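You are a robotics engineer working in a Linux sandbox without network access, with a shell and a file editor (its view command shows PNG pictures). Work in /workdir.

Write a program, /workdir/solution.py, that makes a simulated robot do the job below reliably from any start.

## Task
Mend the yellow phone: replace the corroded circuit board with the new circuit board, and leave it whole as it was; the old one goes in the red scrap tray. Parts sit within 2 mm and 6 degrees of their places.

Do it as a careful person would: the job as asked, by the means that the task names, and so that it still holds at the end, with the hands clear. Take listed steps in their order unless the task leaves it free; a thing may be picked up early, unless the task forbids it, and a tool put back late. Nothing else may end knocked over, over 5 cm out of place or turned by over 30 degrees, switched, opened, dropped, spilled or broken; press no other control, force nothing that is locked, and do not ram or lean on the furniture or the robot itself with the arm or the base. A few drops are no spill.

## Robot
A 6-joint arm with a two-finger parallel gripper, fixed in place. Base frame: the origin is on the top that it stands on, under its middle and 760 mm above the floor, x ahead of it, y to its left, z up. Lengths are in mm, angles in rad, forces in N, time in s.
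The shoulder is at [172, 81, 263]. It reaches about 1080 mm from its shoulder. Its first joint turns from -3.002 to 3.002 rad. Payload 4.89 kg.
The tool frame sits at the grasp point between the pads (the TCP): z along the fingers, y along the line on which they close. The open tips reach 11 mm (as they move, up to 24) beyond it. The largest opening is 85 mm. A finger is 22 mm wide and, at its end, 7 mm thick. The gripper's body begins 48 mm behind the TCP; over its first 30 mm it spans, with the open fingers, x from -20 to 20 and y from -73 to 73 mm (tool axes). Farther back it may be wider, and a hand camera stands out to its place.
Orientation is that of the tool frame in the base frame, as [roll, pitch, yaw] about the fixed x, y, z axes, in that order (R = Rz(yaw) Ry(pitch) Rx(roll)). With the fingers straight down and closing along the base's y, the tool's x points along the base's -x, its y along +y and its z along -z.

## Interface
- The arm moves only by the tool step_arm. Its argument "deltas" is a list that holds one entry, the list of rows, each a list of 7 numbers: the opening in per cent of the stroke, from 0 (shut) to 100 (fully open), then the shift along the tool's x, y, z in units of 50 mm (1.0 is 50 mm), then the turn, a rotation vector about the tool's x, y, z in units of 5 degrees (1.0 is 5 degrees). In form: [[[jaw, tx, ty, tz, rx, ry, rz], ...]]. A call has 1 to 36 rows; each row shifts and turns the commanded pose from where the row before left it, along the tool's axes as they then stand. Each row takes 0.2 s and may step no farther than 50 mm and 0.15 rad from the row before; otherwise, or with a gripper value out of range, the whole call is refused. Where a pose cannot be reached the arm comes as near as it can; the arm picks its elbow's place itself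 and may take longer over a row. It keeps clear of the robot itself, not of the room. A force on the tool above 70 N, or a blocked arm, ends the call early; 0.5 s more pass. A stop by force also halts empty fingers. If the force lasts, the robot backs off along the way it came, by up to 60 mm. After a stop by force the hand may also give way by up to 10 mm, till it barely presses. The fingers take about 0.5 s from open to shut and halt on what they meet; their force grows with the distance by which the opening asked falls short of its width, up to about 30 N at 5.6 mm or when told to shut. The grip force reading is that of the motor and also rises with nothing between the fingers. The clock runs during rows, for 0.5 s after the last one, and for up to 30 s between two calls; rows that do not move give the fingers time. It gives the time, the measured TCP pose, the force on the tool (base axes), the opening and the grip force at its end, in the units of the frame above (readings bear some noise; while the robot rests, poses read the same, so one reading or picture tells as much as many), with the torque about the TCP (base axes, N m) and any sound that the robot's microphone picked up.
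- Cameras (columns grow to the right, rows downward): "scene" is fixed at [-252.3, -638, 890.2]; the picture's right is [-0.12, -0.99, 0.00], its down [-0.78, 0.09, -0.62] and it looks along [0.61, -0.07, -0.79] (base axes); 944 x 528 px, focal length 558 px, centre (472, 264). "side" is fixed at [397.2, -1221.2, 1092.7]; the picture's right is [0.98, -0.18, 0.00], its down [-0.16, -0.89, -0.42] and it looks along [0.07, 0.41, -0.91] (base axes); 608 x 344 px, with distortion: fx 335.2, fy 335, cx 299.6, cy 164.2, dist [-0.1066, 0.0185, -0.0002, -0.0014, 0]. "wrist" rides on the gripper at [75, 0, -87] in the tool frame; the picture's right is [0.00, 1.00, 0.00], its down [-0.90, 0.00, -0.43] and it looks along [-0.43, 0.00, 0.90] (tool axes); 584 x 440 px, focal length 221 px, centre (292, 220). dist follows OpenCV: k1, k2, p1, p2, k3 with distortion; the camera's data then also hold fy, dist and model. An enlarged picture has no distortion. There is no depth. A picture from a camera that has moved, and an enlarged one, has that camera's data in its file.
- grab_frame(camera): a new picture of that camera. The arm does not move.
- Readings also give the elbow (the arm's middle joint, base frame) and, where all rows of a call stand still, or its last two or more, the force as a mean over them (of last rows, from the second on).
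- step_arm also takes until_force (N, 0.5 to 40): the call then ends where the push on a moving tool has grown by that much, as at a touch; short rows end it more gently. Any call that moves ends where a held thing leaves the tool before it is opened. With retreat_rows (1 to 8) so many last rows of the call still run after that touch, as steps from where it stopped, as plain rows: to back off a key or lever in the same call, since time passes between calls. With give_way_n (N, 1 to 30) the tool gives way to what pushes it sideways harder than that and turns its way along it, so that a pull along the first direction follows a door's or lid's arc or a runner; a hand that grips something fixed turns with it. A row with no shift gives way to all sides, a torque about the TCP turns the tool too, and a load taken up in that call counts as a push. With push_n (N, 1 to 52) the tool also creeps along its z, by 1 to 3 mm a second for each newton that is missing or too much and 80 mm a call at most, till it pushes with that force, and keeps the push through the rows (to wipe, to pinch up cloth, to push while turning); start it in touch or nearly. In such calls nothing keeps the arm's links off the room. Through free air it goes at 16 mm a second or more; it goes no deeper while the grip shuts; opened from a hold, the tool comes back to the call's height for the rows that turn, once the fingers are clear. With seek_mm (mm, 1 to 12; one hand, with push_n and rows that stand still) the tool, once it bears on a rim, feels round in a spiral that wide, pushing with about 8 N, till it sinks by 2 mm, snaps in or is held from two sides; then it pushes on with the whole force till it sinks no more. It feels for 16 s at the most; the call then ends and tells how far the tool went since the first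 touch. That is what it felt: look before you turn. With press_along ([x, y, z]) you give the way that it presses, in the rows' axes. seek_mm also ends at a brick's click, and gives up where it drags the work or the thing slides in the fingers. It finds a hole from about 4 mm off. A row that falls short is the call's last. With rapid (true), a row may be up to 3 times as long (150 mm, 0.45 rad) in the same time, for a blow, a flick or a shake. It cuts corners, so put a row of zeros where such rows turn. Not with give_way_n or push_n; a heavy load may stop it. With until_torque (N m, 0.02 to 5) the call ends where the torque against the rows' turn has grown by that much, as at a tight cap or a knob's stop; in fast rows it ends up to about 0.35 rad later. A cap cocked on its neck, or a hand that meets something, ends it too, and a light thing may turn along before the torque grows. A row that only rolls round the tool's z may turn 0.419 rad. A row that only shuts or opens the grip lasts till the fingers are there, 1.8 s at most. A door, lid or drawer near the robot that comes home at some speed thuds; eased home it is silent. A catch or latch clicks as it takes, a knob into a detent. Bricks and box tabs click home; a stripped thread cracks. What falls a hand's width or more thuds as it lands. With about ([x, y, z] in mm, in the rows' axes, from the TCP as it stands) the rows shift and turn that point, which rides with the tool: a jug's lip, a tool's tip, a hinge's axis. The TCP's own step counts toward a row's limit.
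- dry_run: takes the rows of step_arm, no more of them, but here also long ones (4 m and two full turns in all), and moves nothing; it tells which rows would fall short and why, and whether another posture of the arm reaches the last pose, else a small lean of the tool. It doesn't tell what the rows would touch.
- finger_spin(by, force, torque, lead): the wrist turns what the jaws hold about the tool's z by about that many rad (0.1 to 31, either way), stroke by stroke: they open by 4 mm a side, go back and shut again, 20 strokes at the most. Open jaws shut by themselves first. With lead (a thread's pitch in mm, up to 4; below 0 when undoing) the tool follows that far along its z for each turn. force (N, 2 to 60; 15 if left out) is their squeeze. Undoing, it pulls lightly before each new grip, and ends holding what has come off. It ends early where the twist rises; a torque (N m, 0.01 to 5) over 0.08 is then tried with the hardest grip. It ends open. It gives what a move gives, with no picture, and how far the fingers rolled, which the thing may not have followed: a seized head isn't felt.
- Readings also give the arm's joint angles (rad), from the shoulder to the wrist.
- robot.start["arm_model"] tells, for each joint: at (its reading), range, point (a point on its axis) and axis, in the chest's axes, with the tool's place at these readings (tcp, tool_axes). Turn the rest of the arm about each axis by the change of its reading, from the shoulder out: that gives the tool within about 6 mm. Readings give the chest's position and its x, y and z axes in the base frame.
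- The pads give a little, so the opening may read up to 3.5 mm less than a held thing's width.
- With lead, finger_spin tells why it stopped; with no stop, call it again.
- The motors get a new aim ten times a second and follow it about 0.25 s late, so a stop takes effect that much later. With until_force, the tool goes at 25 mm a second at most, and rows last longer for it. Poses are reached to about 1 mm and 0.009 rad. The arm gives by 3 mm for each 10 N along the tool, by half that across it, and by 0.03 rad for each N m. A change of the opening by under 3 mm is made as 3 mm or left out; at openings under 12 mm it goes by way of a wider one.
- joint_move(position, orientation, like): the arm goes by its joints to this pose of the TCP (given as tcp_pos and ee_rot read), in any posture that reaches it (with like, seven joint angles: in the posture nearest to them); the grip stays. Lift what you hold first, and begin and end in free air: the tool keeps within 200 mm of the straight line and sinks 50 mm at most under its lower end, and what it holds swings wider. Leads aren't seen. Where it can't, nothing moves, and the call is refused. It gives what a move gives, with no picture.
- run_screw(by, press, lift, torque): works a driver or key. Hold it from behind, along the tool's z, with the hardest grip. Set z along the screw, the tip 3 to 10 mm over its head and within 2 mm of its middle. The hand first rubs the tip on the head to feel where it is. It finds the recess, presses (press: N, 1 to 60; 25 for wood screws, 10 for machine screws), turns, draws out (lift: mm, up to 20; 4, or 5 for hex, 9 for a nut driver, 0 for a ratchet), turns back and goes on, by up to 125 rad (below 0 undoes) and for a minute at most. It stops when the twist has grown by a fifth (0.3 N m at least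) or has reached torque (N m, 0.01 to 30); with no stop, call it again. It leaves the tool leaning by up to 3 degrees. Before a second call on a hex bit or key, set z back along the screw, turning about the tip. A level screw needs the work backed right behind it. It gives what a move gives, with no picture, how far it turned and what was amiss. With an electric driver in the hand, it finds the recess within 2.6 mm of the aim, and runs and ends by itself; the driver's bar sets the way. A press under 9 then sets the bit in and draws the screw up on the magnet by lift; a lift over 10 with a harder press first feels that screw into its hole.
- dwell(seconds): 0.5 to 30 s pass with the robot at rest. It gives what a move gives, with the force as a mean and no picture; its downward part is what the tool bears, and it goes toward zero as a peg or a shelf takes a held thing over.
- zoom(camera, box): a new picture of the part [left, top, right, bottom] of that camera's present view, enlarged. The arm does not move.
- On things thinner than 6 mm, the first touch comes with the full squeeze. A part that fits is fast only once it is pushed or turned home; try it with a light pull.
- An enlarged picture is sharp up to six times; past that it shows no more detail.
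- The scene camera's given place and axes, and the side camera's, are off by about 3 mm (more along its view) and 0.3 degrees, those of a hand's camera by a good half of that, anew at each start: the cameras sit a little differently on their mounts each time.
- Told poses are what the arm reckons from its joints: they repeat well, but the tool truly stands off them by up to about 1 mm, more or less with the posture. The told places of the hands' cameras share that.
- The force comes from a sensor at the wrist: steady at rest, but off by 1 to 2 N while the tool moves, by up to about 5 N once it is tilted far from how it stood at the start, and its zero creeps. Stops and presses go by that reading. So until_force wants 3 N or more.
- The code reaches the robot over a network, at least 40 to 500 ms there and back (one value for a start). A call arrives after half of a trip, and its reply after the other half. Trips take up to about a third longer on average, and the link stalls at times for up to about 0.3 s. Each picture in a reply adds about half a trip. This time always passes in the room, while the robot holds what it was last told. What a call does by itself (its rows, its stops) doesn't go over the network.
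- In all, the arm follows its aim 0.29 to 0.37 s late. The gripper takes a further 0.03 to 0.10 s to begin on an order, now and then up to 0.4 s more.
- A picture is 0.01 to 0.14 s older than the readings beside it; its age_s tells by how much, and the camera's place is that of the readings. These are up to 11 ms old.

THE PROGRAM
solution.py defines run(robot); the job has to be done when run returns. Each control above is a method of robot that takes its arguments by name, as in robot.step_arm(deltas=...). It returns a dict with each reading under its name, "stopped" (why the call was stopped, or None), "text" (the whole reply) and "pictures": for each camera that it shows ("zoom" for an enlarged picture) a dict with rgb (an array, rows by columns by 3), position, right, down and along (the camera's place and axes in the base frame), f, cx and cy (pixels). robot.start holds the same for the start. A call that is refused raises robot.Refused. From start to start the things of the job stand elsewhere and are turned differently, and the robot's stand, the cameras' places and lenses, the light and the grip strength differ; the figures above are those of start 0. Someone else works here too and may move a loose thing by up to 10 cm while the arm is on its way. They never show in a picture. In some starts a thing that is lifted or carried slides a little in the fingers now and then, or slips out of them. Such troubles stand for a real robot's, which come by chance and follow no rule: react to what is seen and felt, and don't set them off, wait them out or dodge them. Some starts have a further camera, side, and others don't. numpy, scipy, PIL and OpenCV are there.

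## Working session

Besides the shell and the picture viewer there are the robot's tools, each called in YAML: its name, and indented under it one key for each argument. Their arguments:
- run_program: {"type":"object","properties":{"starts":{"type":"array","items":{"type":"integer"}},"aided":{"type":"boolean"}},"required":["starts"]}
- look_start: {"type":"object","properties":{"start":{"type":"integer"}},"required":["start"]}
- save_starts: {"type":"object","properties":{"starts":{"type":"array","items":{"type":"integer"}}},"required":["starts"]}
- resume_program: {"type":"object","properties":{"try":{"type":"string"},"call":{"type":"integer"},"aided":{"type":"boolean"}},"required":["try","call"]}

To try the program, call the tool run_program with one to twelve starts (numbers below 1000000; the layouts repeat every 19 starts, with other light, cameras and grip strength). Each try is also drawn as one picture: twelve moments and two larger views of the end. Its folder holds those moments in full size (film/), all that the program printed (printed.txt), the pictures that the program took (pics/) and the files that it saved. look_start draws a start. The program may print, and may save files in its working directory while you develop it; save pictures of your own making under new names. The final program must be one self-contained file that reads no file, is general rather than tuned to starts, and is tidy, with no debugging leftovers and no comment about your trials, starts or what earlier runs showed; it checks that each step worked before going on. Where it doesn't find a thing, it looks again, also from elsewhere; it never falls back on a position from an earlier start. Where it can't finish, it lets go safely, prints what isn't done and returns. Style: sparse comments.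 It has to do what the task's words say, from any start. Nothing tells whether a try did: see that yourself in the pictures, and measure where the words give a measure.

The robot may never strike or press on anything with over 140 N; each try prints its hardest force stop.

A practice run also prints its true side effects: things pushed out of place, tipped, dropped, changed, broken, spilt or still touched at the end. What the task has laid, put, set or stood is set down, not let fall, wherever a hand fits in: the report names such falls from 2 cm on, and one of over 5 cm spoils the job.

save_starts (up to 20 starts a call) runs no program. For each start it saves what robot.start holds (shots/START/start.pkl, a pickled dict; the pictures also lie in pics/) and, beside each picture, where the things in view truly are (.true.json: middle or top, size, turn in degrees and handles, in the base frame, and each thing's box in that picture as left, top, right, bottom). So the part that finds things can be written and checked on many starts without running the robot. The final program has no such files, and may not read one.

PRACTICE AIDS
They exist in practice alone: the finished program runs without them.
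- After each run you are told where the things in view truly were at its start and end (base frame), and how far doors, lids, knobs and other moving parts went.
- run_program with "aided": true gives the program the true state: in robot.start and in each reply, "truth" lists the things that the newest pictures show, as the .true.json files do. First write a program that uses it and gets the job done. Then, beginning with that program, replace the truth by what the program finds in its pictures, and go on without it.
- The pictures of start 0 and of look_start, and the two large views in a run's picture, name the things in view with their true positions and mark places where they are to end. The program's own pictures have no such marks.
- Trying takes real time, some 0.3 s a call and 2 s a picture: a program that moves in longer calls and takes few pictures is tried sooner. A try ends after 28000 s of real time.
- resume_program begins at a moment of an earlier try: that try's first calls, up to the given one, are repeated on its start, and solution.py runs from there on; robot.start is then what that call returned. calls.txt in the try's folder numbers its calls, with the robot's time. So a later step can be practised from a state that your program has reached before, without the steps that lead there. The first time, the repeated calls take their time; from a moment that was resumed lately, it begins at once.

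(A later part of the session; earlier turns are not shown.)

run_program:
  starts: [33,34,35,36]

```text
start 33: the program ran to its end; ended at 966 s after 545 calls; force stops 0; side effects: none; picture: runs/040_start33/film.png
truly, at the start (base frame, mm): new circuit board middle [244.0, 216.0, 17.0], turned -135.0 degrees; phone shell middle [389.0, 361.0, 43.0], turned -135.0 degrees; red scrap tray top [530.0, 502.0, 12.0], turned -135.0 degrees; wallet flap middle [625.0, 75.0, 13.0], turned to 0.0 degrees (shut 178.0, open 0.0); bit wallet middle [702.0, 144.0, 18.0], turned -138.0 degrees; screw dish middle [276.0, 42.0, 7.0], turned -135.0 degrees; phone middle [753.0, -21.0, 24.0], turned -137.0 degrees; warming plate middle [368.0, -170.0, 35.0], turned -133.0 degrees; phone holder middle [389.0, 361.0, 26.0], turned -135.0 degrees; phone middle [757.0, -24.0, 16.0], turned -137.0 degrees; temperature dial middle [272.0, -100.0, 30.0], turned to 0.0 degrees (shut 0.0, open 120.0)
truly, at the end (base frame, mm): new circuit board middle [390.0, 361.0, 40.0], turned -135.0 degrees; phone shell middle [389.0, 361.0, 43.0], turned -135.0 degrees; corroded circuit board middle [531.0, 501.0, 14.0], turned -135.0 degrees; red scrap tray top [530.0, 502.0, 12.0], turned -135.0 degrees; scrap tray middle [530.0, 502.0, 19.0], turned -135.0 degrees; phone holder middle [389.0, 361.0, 26.0], turned -135.0 degrees; blue repair mat middle [382.0, 368.0, 8.0], turned -135.0 degrees; phone leaflet middle [779.0, 679.0, 133.0], turned -126.0 degrees; opening strip middle [777.0, 311.0, 12.0], turned -130.0 degrees; speaker module middle [840.0, 471.0, 18.0], turned -135.0 degrees; tweezer leg middle [818.0, 339.0, 16.0], turned to -0.0 degrees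 (shut 0.0, open 3.0); tweezers middle [824.0, 333.0, 12.0], turned -151.0 degrees; pointed spudger middle [832.0, 295.0, 15.0], turned -126.0 degrees; opened phone middle [885.0, 427.0, 16.0], turned -135.0 degrees; dust brush middle [842.0, 274.0, 15.0], turned -127.0 degrees; bit wallet middle [702.0, 144.0, 18.0], turned -138.0 degrees
truly, parts that move: wallet flap turns from 178 (shut) to 0 (open) degrees: 0 at the start, 0 to 0 on the way, 0 at the end; temperature dial turns from 0 (shut) to 120 (open) degrees: 0 at the start, 0 to 0 on the way, 0 at the end; tweezer leg turns from 0 (shut) to 3 (open) degrees: -0 at the start, -0 to -0 on the way, -0 at the end; warming plate switch turns from -12 (shut) to 12 (open) degrees: -12 at the start, -12 to -12 on the way, -12 at the end; battery clip turns from 0 (shut) to 100 (open) degrees: -0 at the start, -0 to -0 on the way, -0 at the end
46 INJECT shell 101/114
48 SLIP shell
56 FOUND shell [-91.  39.  23.] [ 0. -0. -0.]
119 INJECT camera cover 26/105
120 SLIP camera cover
127 FOUND camera cover [ 43. -48.  32.] [ 0. 47. -0.]
173 INJECT camera block 29/86
175 SLIP camera block
182 FOUND camera block [-63. -49.  14.] [ 2. -3. -0.]
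246 INJECT corroded board 120/199
249 SLIP corroded board
257 FOUND corroded board [116.   2.  16.] [-1.  0.  0.]
264 clear away loudspeaker 26.40
293 push corroded board [115.  75.  39.] [  0. -72.   0.]
317 FOUND corroded board [118. -72.  17.] [-0.  0.  0.]
330 blocked corroded board [-0.05  0.72 -4.16]
338 FOUND corroded board [117. -71.  17.] [1. 0. 0.]
344 push corroded board [117.   2.  37.] [  0. -16.   0.]
364 FOUND corroded board [119. -89.  17.] [ 0.  0. -0.]
418 INJECT new board 149/205
421 SLIP new board
429 FOUND new board [-64.  -0.  24.] [ 0.  0. -0.]
432 push new board [-64. -73.  47.] [ 0. 76.  0.]
458 FOUND new board [-63.  78.  24.] [0. 0. 2.]
460 push new board [-24.  85.  47.] [-52.  -2.   0.]
487 FOUND new board [-105.   71.   24.] [ 0. -0. 18.]
489 push new board [-68.  84.  45.] [-19.  -6.   0.]
511 FOUND new board [-126.   64.   24.] [ 0. -0. 18.]
514 push new board [-148.  134.   39.] [ 2. -8.  0.]
528 FOUND new board [-125.   64.   24.] [-0.  0. 18.]
531 push new board [-138.  137.   44.] [ 10. -30.   0.]
554 FOUND new board [-115.   32.   24.] [-0. -0. 17.]
594 missed new board 43.20
599 SHORT [ 0.46 -0.68 -6.95] [-0.01  0.   -0.  ] []
604 FOUND new board [-205.    1.   17.] [ 0. -0. -0.]
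676 INJECT camera cover 27/107
677 SLIP camera cover
684 FOUND camera cover [ 72. -66.  16.] [-0. -1.  1.]
771 INJECT loudspeaker 109/115
773 SLIP loudspeaker
780 FOUND loudspeaker [20. 63. 47.] [-21.   0.  -2.]
888 INJECT shell 48/158
890 SLIP shell
898 FOUND shell [-101.   47.   23.] [-0. -0. 12.]
The phone is mended.

start 34: the program ran to its end; ended at 671 s after 461 calls; force stops 0; side effects: none; picture: runs/040_start34/film.png
truly, at the start (base frame, mm): new circuit board middle [425.0, -20.0, 17.0], turned 180.0 degrees; phone shell middle [630.0, -20.0, 43.0], turned 180.0 degrees; red scrap tray top [830.0, -20.0, 12.0], turned 180.0 degrees
truly, at the end (base frame, mm): new circuit board middle [630.0, -20.0, 40.0], turned 180.0 degrees; phone shell middle [630.0, -20.0, 43.0], turned 180.0 degrees; corroded circuit board middle [830.0, -20.0, 14.0], turned -180.0 degrees; red scrap tray top [830.0, -20.0, 12.0], turned -180.0 degrees; scrap tray middle [830.0, -20.0, 19.0], turned -180.0 degrees; phone holder middle [630.0, -20.0, 26.0], turned 180.0 degrees; blue repair mat middle [630.0, -10.0, 8.0], turned 180.0 degrees; opening strip middle [869.0, -330.0, 12.0], turned -175.0 degrees; phone leaflet middle [1144.0, -87.0, 133.0], turned 174.0 degrees; speaker module middle [1027.0, -262.0, 18.0], turned 180.0 degrees; tweezer leg middle [917.0, -339.0, 16.0], turned to -0.0 degrees (shut 0.0, open 3.0); tweezers middle [918.0, -348.0, 12.0], turned 164.0 degrees; pointed spudger middle [897.0, -380.0, 15.0], turned -171.0 degrees; opened phone middle [1027.0, -325.0, 16.0], turned 180.0 degrees; dust brush middle [888.0, -402.0, 15.0], turned -172.0 degrees; bit wallet middle [698.0, -395.0, 18.0], turned 177.0 degrees
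truly, parts that move: wallet flap turns from 178 (shut) to 0 (open) degrees: 0 at the start, 0 to 0 on the way, 0 at the end; tweezer leg turns from 0 (shut) to 3 (open) degrees: -0 at the start, -0 to -0 on the way, -0 at the end; temperature dial turns from 0 (shut) to 120 (open) degrees: 0 at the start, 0 to 0 on the way, 0 at the end
37 INJECT shell 74/115
39 SLIP shell
45 FOUND shell [-50.  22.  39.] [ -1. -45.  -3.]
47 push shell [-6. 20. 70.] [-8.  0.  0.]
65 FOUND shell [-59.  23.  39.] [ -1. -43.  -3.]
66 push shell [-58. -53.  64.] [ 4. 72.  0.]
86 FOUND shell [-63.  96.  35.] [  1. -29.   4.]
139 INJECT loudspeaker 17/106
141 SLIP loudspeaker
146 FOUND loudspeaker [ 5. 61. 47.] [-23.   0.  -0.]
199 INJECT camera block 8/85
201 SLIP camera block
206 FOUND camera block [-60. -52.  13.] [1. 3. 5.]
285 INJECT new board 190/205
287 SLIP new board
293 FOUND new board [-39.  -1.  28.] [  0. -46.  -0.]
295 push new board [-43. -74.  49.] [ -0. 112.   0.]
327 FOUND new board [-55.  72.  19.] [  1. -21.   0.]
329 clear away shell 379.90
354 push new board [-54.  -1.  43.] [-0. 36.  0.]
377 FOUND new board [-63. 109.  16.] [-12.  -6.   2.]
458 INJECT camera cover 105/105
460 SLIP camera cover
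466 FOUND camera cover [ 44. -46.  32.] [ 1. 46. -3.]
538 INJECT loudspeaker 80/107
539 SLIP loudspeaker
545 FOUND loudspeaker [44. 56. 33.] [ 0. 48.  0.]
The phone is mended.

start 35: the program ran to its end; ended at 194 s after 120 calls; force stops 0; side effects: none; picture: runs/040_start35/film.png
truly, at the start (base frame, mm): new circuit board middle [425.0, -20.0, 17.0], turned 180.0 degrees; phone shell middle [630.0, -20.0, 43.0], turned 180.0 degrees; red scrap tray top [830.0, -20.0, 12.0], turned 180.0 degrees; screw dish middle [325.0, -165.0, 7.0], turned 180.0 degrees; temperature dial middle [222.0, -263.0, 30.0], turned to 0.0 degrees (shut 0.0, open 120.0); warming plate middle [240.0, -380.0, 35.0], turned -178.0 degrees; phone holder middle [630.0, -20.0, 26.0], turned 180.0 degrees; wallet flap middle [595.0, -389.0, 13.0], turned to 0.0 degrees (shut 178.0, open 0.0); blue repair mat middle [630.0, -10.0, 8.0], turned 180.0 degrees
truly, at the end (base frame, mm): new circuit board middle [425.0, -20.0, 17.0], turned 180.0 degrees; camera block middle [630.0, -67.0, 43.0], turned 180.0 degrees; battery pack middle [729.0, -10.0, 11.0], turned -180.0 degrees; camera cover middle [630.0, -57.0, 44.0], turned 180.0 degrees; loudspeaker middle [686.0, 36.0, 34.0], turned 103.0 degrees; phone shell middle [525.0, 25.0, 15.0], turned 180.0 degrees; corroded circuit board middle [630.0, -20.0, 40.0], turned 180.0 degrees; red scrap tray top [830.0, -20.0, 12.0], turned 180.0 degrees; phone holder middle [630.0, -20.0, 26.0], turned 180.0 degrees; blue repair mat middle [630.0, -10.0, 8.0], turned 180.0 degrees; scrap tray middle [830.0, -20.0, 19.0], turned 180.0 degrees; screw dish middle [325.0, -165.0, 7.0], turned 180.0 degrees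; wallet flap middle [595.0, -389.0, 13.0], turned to 0.0 degrees (shut 178.0, open 0.0)
truly, parts that move: temperature dial turns from 0 (shut) to 120 (open) degrees: 0 at the start, 0 to 0 on the way, 0 at the end; wallet flap turns from 178 (shut) to 0 (open) degrees: 0 at the start, 0 to 0 on the way, 0 at the end; tweezer leg turns from 0 (shut) to 3 (open) degrees: -0 at the start, -0 to -0 on the way, -0 at the end
58 INJECT battery 22/99
59 SLIP battery
65 FOUND battery [17.  9. 53.] [ -0. -13.   2.]
98 INJECT loudspeaker 44/106
99 SLIP loudspeaker
Stopped: the loudspeaker was not found. Not done: put the corroded board in the tray; fit the new board; fit the loudspeaker; fit the battery; fit the shell
Traceback (most recent call last):
  File "solution.py", line 1337, in set_down
    self.go(hand)
    ~~~~~~~^^^^^^
  File "solution.py", line 944, in go
    self.check_grip()
    ~~~~~~~~~~~~~~~^^
  File "solution.py", line 951, in check_grip
    raise Slip
<run_path>.Slip

During handling of the above exception, another exception occurred:

Traceback (most recent call last):
  File "solution.py", line 1440, in transfer
    self.review(part)
    ~~~~~~~~~~~^^^^^^
  File "solution.py", line 1130, in review
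    self.hunt(part)
    ~~~~~~~~~^^^^^^
  File "solution.py", line 1084, in hunt
    raise Trouble(f'the {part.name} was not found')
<run_path>.Trouble: the loudspeaker was not found

start 36: the program ran to its end; ended at 1051 s after 689 calls; force stops 0; side effects: none; picture: runs/040_start36/film.png
truly, at the start (base frame, mm): new circuit board middle [322.0, -350.0, 17.0], turned 135.0 degrees; phone shell middle [467.0, -495.0, 43.0], turned 135.0 degrees; red scrap tray top [608.0, -636.0, 12.0], turned 135.0 degrees; phone holder middle [467.0, -495.0, 26.0], turned 135.0 degrees; blue repair mat middle [474.0, -488.0, 8.0], turned 135.0 degrees
truly, at the end (base frame, mm): new circuit board middle [467.0, -495.0, 40.0], turned 135.0 degrees; phone shell middle [467.0, -495.0, 43.0], turned 135.0 degrees; corroded circuit board middle [608.0, -637.0, 14.0], turned 134.0 degrees; red scrap tray top [609.0, -637.0, 12.0], turned 135.0 degrees; scrap tray middle [609.0, -637.0, 19.0], turned 135.0 degrees; phone holder middle [467.0, -495.0, 26.0], turned 135.0 degrees; blue repair mat middle [474.0, -488.0, 8.0], turned 135.0 degrees; opening strip middle [417.0, -883.0, 12.0], turned 140.0 degrees; speaker module middle [577.0, -947.0, 18.0], turned 135.0 degrees; tweezer leg middle [445.0, -924.0, 16.0], turned to -0.0 degrees (shut 0.0, open 3.0); tweezers middle [438.0, -930.0, 12.0], turned 119.0 degrees; phone leaflet middle [826.0, -896.0, 133.0], turned 150.0 degrees; pointed spudger middle [401.0, -938.0, 15.0], turned 144.0 degrees; opened phone middle [533.0, -991.0, 16.0], turned 135.0 degrees; dust brush middle [380.0, -948.0, 15.0], turned 143.0 degrees; bit wallet middle [250.0, -808.0, 18.0], turned 132.0 degrees
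truly, parts that move: wallet flap turns from 178 (shut) to 0 (open) degrees: 0 at the start, 0 to 0 on the way, 0 at the end; tweezer leg turns from 0 (shut) to 3 (open) degrees: -0 at the start, -0 to -0 on the way, -0 at the end; temperature dial turns from 0 (shut) to 120 (open) degrees: 0 at the start, 0 to 0 on the way, 0 at the end; warming plate switch turns from -12 (shut) to 12 (open) degrees: -12 at the start, -12 to -12 on the way, -12 at the end; battery clip turns from 0 (shut) to 100 (open) degrees: -0 at the start, -0 to -0 on the way, -0 at the end
35 INJECT shell 101/115
37 SLIP shell
43 FOUND shell [-93.  40.  23.] [ 0. -0.  0.]
53 INJECT battery 77/100
55 SLIP battery
60 FOUND battery [74. 10. 14.] [-1. -1.  2.]
115 INJECT camera cover 3/105
116 SLIP camera cover
121 FOUND camera cover [ -0. -36.  49.] [ 0. -1. -0.]
152 INJECT camera block 24/85
153 SLIP camera block
189 FOUND camera block [ -8. -47.  47.] [ 2. -3.  1.]
232 INJECT corroded board 51/199
233 SLIP corroded board
240 FOUND corroded board [51.  0. 23.] [ 0. 33.  0.]
245 clear away loudspeaker 430.67
278 push corroded board [ 51. -73.  43.] [  0. 100.   0.]
313 FOUND corroded board [69. 93. 17.] [-0. 14. -8.]
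318 clear away battery 431.50
347 clear away loudspeaker 324.20
374 push corroded board [ 31. 104.  30.] [36. -5.  0.]
400 FOUND corroded board [107.  88.  10.] [ 1.  0. -8.]
404 push corroded board [97. 16. 31.] [ 2. 12.  0.]
420 FOUND corroded board [109. 103.  10.] [ 0. -0. -8.]
435 SLIP corroded board
441 FOUND corroded board [106. 101.  10.] [ 0. -0. -9.]
484 INJECT new board 203/205
486 SLIP new board
492 FOUND new board [-9.  1. 45.] [1. 9. 5.]
493 push new board [30.  4. 64.] [-8. -1.  0.]
510 FOUND new board [-42.  -0.  26.] [  0. -40.  -0.]
512 clear away shell 254.44
549 push new board [-42. -73.  52.] [ -0. 104.   0.]
596 FOUND new board [-52.  24.  19.] [  0. -23.  -0.]
598 push new board [-52. -49.  43.] [-0. 76.  0.]
626 FOUND new board [-69.  65.  10.] [ 0. -0.  0.]
628 push new board [-69.  -8.  31.] [-0. 28.  0.]
644 FOUND new board [-69.  96.  10.] [ 0. -0.  0.]
651 blocked new board [ 0.33  0.61 -2.27]
657 FOUND new board [-69.  96.  10.] [ 0. -0.  0.]
659 clear away shell 477.92
685 blocked new board [ 0.57  0.56 -2.37]
691 FOUND new board [-69.  96.  10.] [ 0. -0.  0.]
693 clear away shell 431.38
722 missed new board 44.70
730 FOUND new board [-71.  96.  10.] [ 0. -0.  1.]
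732 clear away shell 436.33
980 INJECT shell 30/116
982 SLIP shell
987 FOUND shell [-89.  43.  23.] [0. 0. 1.]
The phone is mended.
```

```bash
cd /workdir; ls; wc -l src/*; cat dev/build.py; cat src/00_head.py src/10_parts.py src/15_models.py
```

```text
dev
pics
runs
shots
solution.py
src
src_v1
src_v2
src_v3
start0
   87 src/00_head.py
  100 src/10_parts.py
   60 src/15_models.py
  234 src/20_vision.py
   28 src/25_colour.py
  134 src/30_arm.py
  250 src/35_bench.py
  670 src/40_job.py
 1563 total
import glob,sys,re,pickle
src=''.join(open(f).read() for f in sorted(glob.glob('/workdir/src/*.py')))
if 'final' in sys.argv:
    src=''.join(l for l in src.splitlines(True) if not l.rstrip().endswith('#dev')).rstrip()+'\n'
else:
    src+=open('/workdir/dev/devlog.py').read()
for f in sys.argv[1:]:
    if f.endswith('.py'): src+='\n\n'+open(f).read()
    if ':' in f:
        r,i=f.split(':'); d=glob.glob(f'/workdir/runs/{r}*')[0]
        e=pickle.load(open(d+'/log.pkl','rb'))[int(i)]
        src+=f"\n\nSTATE = {e['state']!r}\n"; print('resume',d[9:],'call',e['call'])
compile(src,'solution','exec')
open('/workdir/solution.py','w').write(src)
print(len(src.splitlines()),'lines')
"""Replaces the yellow phone's corroded circuit board.

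Poses are 4x4 matrices in mm. A part's frame is that of the phone while the part
is in its place: x across the phone, y toward the loudspeaker, z up from the bench.
"""
from collections import namedtuple
from contextlib import suppress

import cv2
import numpy as np
from scipy import fft
from scipy.optimize import linprog
from scipy.spatial.transform import Rotation


class Trouble(Exception):
    pass


def pose(at=(0, 0, 0), turn=(0, 0, 0)):
    T = np.eye(4)
    T[:3, :3] = turn if np.ndim(turn) == 2 else Rotation.from_rotvec(turn).as_matrix()
    T[:3, 3] = at
    return T


def flat(x, y, z=0.0, yaw=0.0):
    return pose((x, y, z), (0, 0, yaw))


def inv(T):
    return pose(-T[:3, :3].T @ T[:3, 3], T[:3, :3].T)


def place(T, points):
    return np.asarray(points, float) @ T[:3, :3].T + T[:3, 3]


def unit(vector):
    return vector / np.linalg.norm(vector)


def raised(T, dz):
    return flat(0, 0, dz) @ T


def rotvec(T):
    return Rotation.from_matrix(T[:3, :3]).as_rotvec()


def yaw_of(T):
    return np.arctan2(T[1, 0] - T[0, 1], T[0, 0] + T[1, 1])


def heading_of(T):
    """Direction of an axis of T that lies level, however T is tipped."""
    x, y = max((T[:2, k] for k in (1, 0, 2)), key=lambda axis: round(np.hypot(*axis), 1))
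    return np.arctan2(y, x)


def level(T):
    return flat(*T[:3, 3], yaw_of(T))


def turned(T, point, turn):
    """T turned about a point and by a rotation vector, both in its own axes."""
    return T @ pose(point, turn) @ pose(-np.asarray(point))


def wrap(angle):
    return (angle + np.pi) % (2 * np.pi) - np.pi


def corners(xs, ys, zs):
    return np.array([(x, y, z) for x in xs for y in ys for z in zs], float)


def lattice(box, step):
    """Points that fill a box."""
    return corners(*(np.linspace(a, b, int(np.ceil((b - a) / step)) + 1) for a, b in zip(box.min(0), box.max(0))))


def tip_reach(opening):
    """How far the fingertips stand beyond the TCP; they swing on an arc."""
    return np.sqrt(57.5 ** 2 - (opening / 2 - 5.5) ** 2) - 33.45


# ---------------------------------------------------------------- the parts

LIGHT, DARK = (1, 1, 1), (-1, -1, -1)
WARM, COOL = (1, 0.3, -1.3), (-1, -0.3, 1.3)
GOLD, INK, ANY = (1.2, 0.8, -0.6), (-1.3, -1, 0), (0, 0, 0)


def line(a, b):
    """Points along an edge and their normals, which point to the right of a -> b."""
    a, b = np.array(a, float), np.array(b, float)
    length = np.linalg.norm(b - a)
    along = (b - a) / length
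    if length < 2.2:
        return np.zeros((0, 4))
    s = np.linspace(0.8, length - 0.8, max(2, int(length / 1.3)))
    return np.c_[a + s[:, None] * along, np.tile((along[1], -along[0]), (len(s), 1))]


def arc(x, y, r, start=0.0, sweep=2 * np.pi):
    n = int(sweep * max(r, 2.6) / 1.1)
    a = start + (np.arange(n) + 0.5) / n * sweep
    return np.c_[x + r * np.cos(a), y + r * np.sin(a), np.cos(a), np.sin(a)]


def polygon(*points):
    return np.vstack([line(a, b) for a, b in zip(points, points[1:] + points[:1])])


def rect(x, y, hx, hy, r=0.0):
    a, b = hx - r, hy - r
    edges = [line((x + hx, y - b), (x + hx, y + b)), line((x + a, y + hy), (x - a, y + hy)),
             line((x - hx, y + b), (x - hx, y - b)), line((x - a, y - hy), (x + a, y - hy))]
    if r > 2:
        edges += [arc(x + i * a, y + j * b, r, k * np.pi / 2, np.pi / 2)
                  for k, (i, j) in enumerate(((1, 1), (-1, 1), (-1, -1), (1, -1)))]
    return np.vstack(edges)


def frame_outline(inner, ear, end):
    """Outline of a black frame: rounded at the phone's end, with two ears at the battery."""
    s = np.sign(end)
    body = rect(0, end - s * 50, 25.5, 50, 7)
    body = body[s * body[:, 1] > s * ear + 0.8]
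    return np.vstack([body, line((-s * 22, inner), (s * 22, inner))])


class Part:
    """Size, grips and visible edges of a thing.

    tips: height of the fingertips in the usual grip.
    sides: y range of the straight long sides. ends: y of the ends, if the jaws span them.
    marks: (edge points, height, colour of the inside against the outside) of flat prints.
    walls: the same with the wall's foot added, for outlines.
    solids: (half width, y range, top) of the boxes that it is made of, if more than one.
    """

    def __init__(self, name, middle, half, foot, top, tips=None, sides=None, ends=None, snaps=False, colour=None,
                 symmetry=1, certain=0.62, marks=(), walls=(), solids=()):
        self.name, self.half, self.foot, self.top, self.tips = name, half, foot, top, tips
        self.width, self.size = 2 * half[0], np.hypot(*half)
        self.sides, self.ends, self.snaps, self.colour, self.symmetry = sides, ends, snaps, colour, symmetry
        self.middle = np.array([0, middle, top], float)
        self.centre = np.array([0, middle, (foot + top) / 2])
        self.box = corners((-half[0], half[0]), (middle - half[1], middle + half[1]), (foot, top))
        self.solids = [corners((-x, x), ys, (foot, z)) for x, ys, z in solids] or [self.box]
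        self.body, self.core = (lattice(self.around(np.eye(4), -inset), min(4, self.size / 4)) for inset in (0, self.size / 20))
        self.face = self.middle + corners(*(np.linspace(-0.8, 0.8, 7) * h for h in half), (0,))
        self.looks, self.certain = [(self, np.eye(4))], certain
        groups = [(e, z, tint, z) for e, z, tint in marks] + list(walls)
        table = np.vstack([np.c_[e, np.tile((z, low, *tint), (len(e), 1))] for e, z, tint, low in groups])
        self.points = table[:, [0, 1, 4]]
        self.normals = np.c_[table[:, 2:4], np.zeros(len(table))]
        self.lows = table[:, 5]
        self.tints = table[:, 6:] / np.maximum(np.linalg.norm(table[:, 6:], axis=1, keepdims=True), 1e-9)
        self.is_mark = self.lows == self.points[:, 2]

    def around(self, T, margin):
        return place(T, self.box + np.sign(self.box - self.middle) * (margin, margin, 0))

    def laid(self, T, height):
        """The pose nearest to T in which the part lies level at that height."""
        return flat(*place(T, self.centre)[:2], height - self.foot, yaw_of(T)) @ flat(0, -self.middle[1])

    def stances(self, heading, leaning):
        """(height of the top, tip) of ways to lie; things lean on edges that run along the phone or across it."""
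        if self.size < 15:
            return [(z + self.top - self.foot, (0, 0, 0)) for z in (10, 38)]
        tips = [(0, a, 0) for a in (0.35, 0.6, 0.85)] + [(0.35, 0, 0)]
        tips = [place(flat(0, 0, 0, -heading), tip) * s for tip in tips for s in (-1, 1)]
        return [(z + self.top - self.foot, (0, 0, 0)) for z in (8, 19, 31, 43)] + [(30, tip) for tip in tips] * leaning

    def alike(self, T):
        return [turned(T, self.centre, (0, 0, 2 * np.pi * k / self.symmetry)) for k in range(self.symmetry)]

    def apart(self, A, B):
        """Shift of the middle in A's axes, and the angle, from one pose to another."""
        step = inv(A) @ B
        return place(step, self.centre) - self.centre, np.linalg.norm(rotvec(step))


def circuit_board(name, colour):
    return Part(
        name, 0, (25.5, 59), 38.6, 40.2, tips=32.6, sides=(-52, 52), colour=colour,
        marks=[(rect(0, 9, 22, 28), 41.3, ANY), (rect(-16, -44.7, 5, 9.5), 41.5, ANY),
               (rect(0, -47.2, 4.6, 4.6), 40.4, GOLD), (rect(0, -47.2, 8.1, 8.1, 1), 41.3, DARK)]
        + [(rect(x, 54.1, 1.2, 3.05), 40.3, GOLD) for x in range(-8, 9, 4)]
        + [(arc(s * x, y, 1.95), 40.1, ANY) for x, y in PINS for s in (-1, 1)],
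        walls=[(rect(0, 0, 25.5, 59, 7), 40.2, ANY, 39.6)])


PINS = ((14, 50.15), (20, -27.2))
RIM, PIN_TOP = 36.0, 44.9
SHELL = Part(
    'shell', 0, (29, 62), 36, 50, tips=38, sides=(-53, 53), snaps=True,
    marks=[(rect(0, 5.85, 19.9, 30.9, 4), 50, INK), (rect(0, -47.2, 14.9, 7.95, 5), 50, INK),
           (arc(0, -47.2, 4.95), 50.4, LIGHT), (arc(0, -47.2, 3.75), 50.4, DARK),
           (arc(-10, -47.2, 2.15), 50.2, LIGHT)]
    + [(rect(x, 49.8, 0.6, 4), 50, INK) for x in range(-9, 10, 3)],
    walls=[(rect(0, 0, 29, 62, 9), 49.7, WARM, 35.8)])
BATTERY = Part(
    'battery', 9, (22.5, 29), 41.3, 47.3, tips=42.4, sides=(-20, 38), ends=(-20, 38),
    marks=[(rect(0, -17, 21.5, 2.35), 47.3, WARM), (polygon((-4.3, -6.45), (0, -12.05), (4.3, -6.45)), 47.3, DARK)],
    walls=[(rect(0, 9, 22.5, 29, 1.5), 47, LIGHT, 41.9)])
SPEAKER = Part(
    'loudspeaker', 46, (25.5, 13), 40.2, 47.6, tips=42, sides=(33, 52), ends=(39, 59), snaps=True,
    marks=[(rect(0, 49.3, 9.05, 6.3), 47.65, LIGHT), (rect(0, 49.3, 6.05, 3.8), 47.7, DARK)]
    + [(arc(x, 50.1, 2.07), 47.45, ANY) for x in (-14, 14)],
    walls=[(frame_outline(39, 33, 59), 47.3, ANY, 40.4)])
COVER = Part(
    'camera cover', -37, (25.5, 22), 40.2, 47.6, tips=42, sides=(-52, -15), ends=(-59, -21.1), snaps=True,
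    marks=[(rect(0, -27.15, 10.07, 3.05, 1), 47.6, LIGHT), (rect(0, -32.6, 21, 0.4), 47.65, LIGHT),
           (rect(-15.3, -48.85, 3.6, 0.66), 47.65, LIGHT), (rect(-16.8, -52.95, 5.1, 0.76), 47.65, LIGHT),
           (arc(0, -47.3, 5.03), 47.3, ANY)]
    + [(rect(x, -44.3, 0.36, 11), 47.7, LIGHT) for x in (-8.63, 8.63)],
    walls=[(frame_outline(-21.1, -15, -59), 47.4, ANY, 40.4)])
BLOCK = Part(
    'camera block', -47.2, (6, 6), 40.3, 45.2, tips=41.6, sides=(-53.2, -41.2), ends=(-53.2, -41.2), symmetry=4,
    marks=[(arc(0, -47.2, 2.86), 47.05, LIGHT), (arc(0, -47.2, 1.94), 47.1, DARK)],
    walls=[(rect(0, -47.2, 5.85, 5.85, 0.5), 45.1, ANY, 40.4), (arc(0, -47.2, 3.95), 46.5, DARK, 45.2)])
BLOCK.looks += [
    (Part('block on its side', 0, (2.45, 6), 0, 12, colour='white', certain=0.72,
          marks=[(rect(0, 0, 2.3, 5.8), 11.9, LIGHT)] + [(line((4.25, -3.3), (4.25, 3.3)), 6, DARK)] * 2),
     pose((0, 0, 6), (0, np.pi / 2, 0)) @ pose(-BLOCK.centre)),
    (Part('block on its lens', 0, (6, 6), 0, 6.8, colour='white', symmetry=4, certain=0.8,
          marks=[(rect(0, 0, 5.8, 5.8), 6.7, LIGHT)]),
     pose((0, 0, 4.35), (0, np.pi, 0)) @ pose(-BLOCK.centre))]
OLD_BOARD = circuit_board('corroded board', None)
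NEW_BOARD = circuit_board('new board', 'blue')
BOARDS = (OLD_BOARD, NEW_BOARD)
STACK = [NEW_BOARD, BLOCK, COVER, SPEAKER, BATTERY, SHELL]
CHASSIS = Part(
    'phone', 0, (29, 62), 8, 38.5, symmetry=2, marks=[(rect(0, 0, 16.85, 55.85), 38.5, ANY)],
    solids=[(42.5, (-85, 85), 20), (23, (-70.5, 70.5), 36.4), (7, (70, 94), 36), (29, (-62, 62), RIM), (17, (-56, 56), 38.5)])
CHASSIS.solids += [corners((s * x - 1.5, s * x + 1.5), (y - 1.5, y + 1.5), (RIM, PIN_TOP)) for x, y in PINS for s in (-1, 1)]
TRAY = Part(
    'scrap tray', 0, (42.5, 77.5), 8, 30, symmetry=2, certain=0.45, walls=[(rect(0, 0, 42.5, 77.5, 8), 29.5, WARM, 9)],
    solids=[(42.5, (-77.5, 77.5), 12), (42.5, (-79, -75), 30), (42.5, (75, 79), 30)])
TRAY.solids += [corners((s * 40, s * 44), (-77.5, 77.5), (8, 30)) for s in (-1, 1)]
RISERS = [corners((-17, 17), (y - 4, y + 4), (30, 38.6)) for y in (-2, 44)]
```

```bash
cd /workdir; cat src/20_vision.py src/25_colour.py
```

```text
# ---------------------------------------------------------------- seeing

SEEN = 0.62
LYING = (3, 3, 0.4, 0.005, 0.005, 0.1)
FREE = (3, 3, 3, 0.06, 0.06, 0.1)
LOOSE = (3, 3, 6, 0.2, 0.2, 0.1)


class View:
    """One picture. `mount` is the shared correction of its camera's told place."""

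    def __init__(self, picture, mount=None, blockers=()):
        self.rgb = np.asarray(picture['rgb'])[..., :3].astype(np.float32)
        axes = np.column_stack([picture['right'], picture['down'], picture['along']])
        self.told = pose(picture['position'], Rotation.from_matrix(axes).as_matrix())
        self.focal = np.array([picture['f'], picture.get('fy', picture['f'])])
        self.centre = np.array([picture['cx'], picture['cy']]) - 0.5
        self.dist = picture.get('dist')
        self.mount = np.zeros(6) if mount is None else mount
        self.clear = np.ones(self.rgb.shape[:2], np.uint8)
        for solid in blockers:
            self.hide(solid)

    def hide(self, solid):
        hull = cv2.convexHull(np.clip(self.project(solid), -2e4, 2e4).round().astype(np.int32))
        cv2.fillConvexPoly(self.clear, hull, 0)

    def camera(self, mount=None):
        mount = self.mount if mount is None else mount
        return self.told @ pose(mount[:3], mount[3:])

    def eye(self):
        return self.camera()[:3, 3]

    def project(self, points, mount=None):
        q = place(inv(self.camera(mount)), points)
        xy = q[..., :2] / np.maximum(q[..., 2:], 1.0)
        if self.dist is not None:
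            r2 = np.minimum((xy ** 2).sum(-1, keepdims=True), 2.0)
            xy = xy * (1 + self.dist[0] * r2 + self.dist[1] * r2 ** 2)
        return xy * self.focal + self.centre

    def sample(self, uv, image=None):
        uv = np.clip(uv, -1e4, 1e4).astype(np.float32)
        image = self.rgb if image is None else image
        return cv2.remap(image, uv[..., 0], uv[..., 1], cv2.INTER_LINEAR, borderMode=cv2.BORDER_REPLICATE)

    def shows(self, uv):
        col, row = np.round(np.clip(uv, -9, 1e4)).astype(int).transpose(-1, *range(uv.ndim - 1))
        h, w = self.clear.shape
        inside = (col > 0) & (col < w - 1) & (row > 0) & (row < h - 1)
        return inside & (self.clear[np.clip(row, 0, h - 1), np.clip(col, 0, w - 1)] > 0)

    def scale(self, point):
        """Pixels per mm at a point."""
        return self.focal[0] / max(place(inv(self.camera()), point)[2], 1.0)

    def rectify(self, plane, half, cell):
        """The picture on the xy plane of a pose (rows along y), and where it is visible."""
        xs, ys = (np.arange(-int(h / cell), int(h / cell) + 1) * cell for h in half)
        x, y = np.meshgrid(xs, ys)
        uv = self.project(place(plane, np.stack([x, y, 0 * x], -1)))
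        blur = 0.4 * cell * self.scale(plane[:3, 3])
        image = cv2.GaussianBlur(self.rgb, (0, 0), blur) if blur > 0.5 else self.rgb
        return self.sample(uv, image), self.shows(uv), xs, ys


class Edges:
    """The edges that a view shows within `span` mm of where a posed part has its own."""

    def __init__(self, view, part, T, span):
        self.view = view
        points = part.points.copy()
        facing = ((place(inv(T), view.eye()) - points) * part.normals).sum(1) > 0
        points[facing, 2] = part.lows[facing]
        uv = view.project(place(T, points))
        along = view.project(place(T, points + np.cross((0, 0, 1), part.normals) * 0.1)) - uv
        out = view.project(place(T, points + part.normals * 0.1)) - uv
        along /= np.linalg.norm(along, axis=1, keepdims=True) + 1e-12
        normal = along[:, ::-1] * (1, -1)
        normal *= np.sign((normal * out).sum(1, keepdims=True))
        density = np.maximum((normal * out).sum(1) * 10, 0.05)
        margin = (0.8 * density + 1)[:, None] * normal
        keep = view.shows(uv + margin) & view.shows(uv - margin)
        self.index = np.flatnonzero(keep)
        self.points, self.normal, self.density = points[keep], normal[keep], density[keep]
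        self.polar = part.tints[keep].sum(1).clip(-1, 1)
        self.is_mark = part.is_mark[keep]
        self.target = uv[keep]
        self.found = np.zeros(len(self.index), bool)
        self.offset = np.zeros(len(self.index))
        if len(self.index):
            self.locate(along[keep], part.tints[keep], span)
        self.sigma = np.hypot(np.where(self.is_mark, 0.1, 0.35), 0.3 / self.density)

    def locate(self, along, tints, span):
        scale = np.median(self.density)
        reach = np.maximum(span * self.density, 1.5)[:, None]
        s = np.arange(-np.ceil(reach.max()) - 2, np.ceil(reach.max()) + 2.1, 0.5)
        image = cv2.GaussianBlur(self.view.rgb, (0, 0), max(0.6, 0.11 * scale))
        ray = self.target[:, None] + s[None, :, None] * self.normal[:, None]
        profile = sum(self.view.sample(ray + k * scale * along[:, None], image) for k in (-0.35, 0, 0.35)) / 3
        change = (profile[:, 2:] - profile[:, :-2]) * max(1.0, 0.2 * scale)
        s = s[1:-1]
        response = np.where(tints.any(1)[:, None], -(change * tints[:, None]).sum(2), np.linalg.norm(change, axis=2))
        peak = np.zeros(response.shape, bool)
        peak[:, 1:-1] = (response[:, 1:-1] >= response[:, :-2]) & (response[:, 1:-1] > response[:, 2:])
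        worth = np.sqrt(response.clip(0)) * (1 - 0.5 * (s / reach) ** 2) * (peak & (np.abs(s) <= reach))
        rows, k = np.arange(len(worth)), worth.argmax(1).clip(1, len(s) - 2)
        a, b, c = (response[rows, k + i] for i in (-1, 0, 1))
        shift = s[k] + 0.25 * (a - c) / np.minimum(a - 2 * b + c, -1e-6)
        self.found = (worth[rows, k] > 0) & (b > 3.5)
        shift = np.where(self.found, shift, 0)
        self.offset = shift / self.density
        self.target = self.target + shift[:, None] * self.normal

    def misfit(self, T, bloom, mount=None):
        """Distances in mm; light areas look `bloom` pixels wider than they are."""
        uv = self.view.project(place(T, self.points), mount)
        return (((uv - self.target) * self.normal).sum(1) + bloom * self.polar) / self.density * self.found


def solve(misfit, x, spread, sigma, width):
    """Robust Gauss-Newton; x is drawn toward zero with the given spread."""
    for _ in range(4):
        r = misfit(x)
        J = np.column_stack([(misfit(x + d) - r) / 1e-3 for d in np.diag(spread) * 1e-3])
        w = 0.4 / sigma ** 2 / (1 + (r / np.maximum(width, 1.5 * sigma)) ** 2) ** 2
        x = x - spread * np.linalg.solve(J.T @ (J * w[:, None]) + np.eye(len(x)), J.T @ (w * r) + x / spread)
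    return x


def nudged(part, T, x):
    return turned(T @ pose(x[:3]), part.middle, x[3:6])


def agreement(part, views, T):
    """Share of the part's visible edges that the views show in their places."""
    edges = [Edges(view, part, T, 0.9) for view in views]
    weight = np.concatenate([np.where(e.is_mark, 1.0, 0.4) for e in edges])
    good = np.concatenate([e.found & (np.abs(e.offset) < 2.2 * e.sigma + 0.1) for e in edges])
    whole = np.where(part.is_mark, 1.0, 0.4).sum()
    share = (weight * good).sum() / max(weight.sum(), 0.5 * whole)
    face = views[0].sample(views[0].project(place(T, part.face))[None])[0] + 12
    odd = face.min(1) < 150 if part.colour == 'white' else face[:, 2] > 1.5 * face[:, 0]
    return share if part.colour == 'blue' else share * min(1, 1.25 - odd.mean())


def fit(part, views, T, spread, spans=(2.0, 1.2, 0.7, 0.5)):
    """Refines a part's pose; returns it and its agreement."""
    spread = np.r_[spread, 0.4]
    x = np.zeros(7)
    for span in spans:
        edges = [Edges(view, part, nudged(part, T, x), span) for view in views]
        x = solve(lambda x: np.concatenate([e.misfit(nudged(part, T, x), x[6]) for e in edges]),
                  x, spread, np.concatenate([e.sigma for e in edges]), 0.5 * span - 0.1)
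    T = nudged(part, T, x)
    return T, agreement(part, views, T)


def reconcile(part, sightings, T):
    """The camera mount and part pose that explain several (view, apparent pose) pairs; T's height is known."""
    def misfit(x):
        errors = [inv(nudged(part, T, x)) @ view.camera(x[6:]) @ inv(view.camera()) @ seen for view, seen in sightings]
        return np.concatenate([np.r_[place(E, part.middle) - part.middle, 70 * rotvec(E)] for E in errors])

    spread = np.array([5, 5, 0.03, 0.002, 0.002, 0.05, 3, 3, 3, 0.003, 0.003, 0.003])
    x = solve(misfit, np.zeros(12), spread, 0.08, 50)
    return x[6:], nudged(part, T, x)


def candidates(part, view, T, radius, swing, tip=(0, 0, 0), count=4):
    """(score, pose) of edge matches within `radius` mm and `swing` rad of T, in its plane or tipped out of it."""
    plane = T @ pose(part.middle)
    cell = max(0.8 / view.scale(plane[:3, 3]), min(part.size / 45, 0.8), 0.3)
    image, seen, xs, ys = view.rectify(plane, (radius + part.size + 3,) * 2, cell)
    gx, gy = (cv2.Sobel(image, cv2.CV_32F, *d) / 8 for d in ((1, 0), (0, 1)))
    soft = lambda a: cv2.GaussianBlur(a.sum(2), (0, 0), 0.9)
    field = (soft(gx * gx - gy * gy) + 2j * soft(gx * gy)) / (soft(gx * gx + gy * gy) + 30)
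    field = field * cv2.erode(seen.astype(np.uint8), np.ones((5, 5), np.uint8))
    shape = [fft.next_fast_len(n) for n in field.shape]
    spectrum = fft.fft2(field.astype(np.complex64), shape)
    eye = place(inv(plane), view.eye())
    cast = lambda points: (eye + (points - eye) * eye[2] / (eye[2] - points[:, 2:])) @ (1, 1j, 0) / cell
    stance = lambda yaw: pose(turn=tip) @ flat(0, 0, 0, yaw) @ pose(-part.middle)
    ahead = part.points + 0.1 * np.cross((0, 0, 1), part.normals)
    weight = np.where(part.is_mark, 1.0, 0.6)
    step = min(2 * cell / part.size, 0.12)
    swing = min(swing, np.pi / part.symmetry)
    best, best_yaw = np.full(field.shape, -np.inf), np.zeros(field.shape)
    for yaw in np.linspace(-swing, swing, 2 * int(np.ceil(swing / step)) + 1):
        at = cast(place(stance(yaw), part.points))
        along = np.angle(cast(place(stance(yaw), ahead)) - at)
        stamp = np.zeros(shape, np.complex64)
        np.add.at(stamp, (np.round(at.imag).astype(int) % shape[0], np.round(at.real).astype(int) % shape[1]),
                  -weight * np.exp(2j * along) / weight.sum())
        score = fft.ifft2(spectrum * fft.fft2(stamp).conj()).real[:len(ys), :len(xs)]
        best_yaw[score > best] = yaw
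        best = np.maximum(best, score)
    best[(np.abs(ys)[:, None] > radius) | (np.abs(xs) > radius)] = -np.inf
    matches = []
    while len(matches) < count and best.max() > 0.12:
        row, col = np.unravel_index(best.argmax(), best.shape)
        matches.append((best[row, col], plane @ flat(xs[col], ys[row]) @ stance(best_yaw[row, col])))
        best[np.hypot(ys[:, None] - ys[row], xs - xs[col]) < 3] = -np.inf
    return matches


def search(part, view, guesses, radius, swing, spread):
    """The best pose of a part near any of the guesses, and its agreement."""
    results = [(None, 0.0)]
    for guess in guesses:
        for _, T in candidates(part, view, guess, radius, swing):
            results.append(fit(part, [view], T, spread))
            if results[-1][1] > 0.85:
                return results[-1]
    return max(results, key=lambda result: result[1])


def scan(part, view, centre, radius, swing, stances):
    """(agreement, pose) of the likeliest matches over several (height of the top, tip) stances."""
    matches = [match for z, tip in stances
               for match in candidates(part, view, centre @ flat(0, 0, z) @ pose(-part.middle), radius, swing, tip)]
    matches.sort(key=lambda match: -match[0])
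    spans = np.clip(part.size / 10, 1.2, 3.5), 2.0 if part.size > 15 else 1.0, 1.2, 0.7, 0.5
    return [fit(part, [view], T, LOOSE, spans)[::-1] for _, T in matches[:6]]


def crossing(rays):
    """The point nearest to some (eye, point) rays."""
    across = [np.eye(3) - np.outer(*[unit(point - eye)] * 2) for eye, point in rays]
    return np.linalg.solve(sum(across), sum(A @ eye for A, (eye, _) in zip(across, rays)))


def hues(rgb):
    """Masks of yellow, blue and red pixels."""
    r, g, b = np.moveaxis(rgb + 6, -1, 0)
    return ((r > 1.5 * b) & (g > 1.3 * b) & (g > 0.58 * r) & (r > 0.92 * g) & (r > 70),
            (b > 1.22 * r) & (b > 1.03 * g) & (g > 0.95 * r),
            (r > 1.5 * g) & (r > 1.45 * b))


def yellow_spots(view):
    """Places of phone-sized yellow things that lie among blue, each with a score, best first."""
    cell = 3.0
    image, seen, xs, ys = view.rectify(flat(0, 0, SHELL.top - 4), (1150, 1150), cell)
    yellow, blue, _ = (mask & seen for mask in hues(image))
    count, labels, stats, middles = cv2.connectedComponentsWithStats(
        cv2.morphologyEx(yellow.astype(np.uint8), cv2.MORPH_CLOSE, np.ones((3, 3), np.uint8)))
    spots = []
    for k in range(1, count):
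        if not 900 < stats[k, cv2.CC_STAT_AREA] * cell ** 2 < 14000:
            continue
        rows, cols = np.nonzero(labels == k)
        (x, y), sides, _ = cv2.minAreaRect(np.c_[xs[cols], ys[rows]].astype(np.float32))
        distance = np.hypot(xs - x, ys[:, None] - y)
        ring = seen & (distance > 60) & (distance < 120)
        likeness = np.exp(-np.sum((np.log((np.sort(sides) + 1) / (64, 126)) / 0.45) ** 2))
        spots.append(((blue[ring].sum() / max(ring.sum(), 1) + 0.05) * likeness, np.array([x, y, 0.0])))
    return sorted(spots, key=lambda spot: -spot[0])
```

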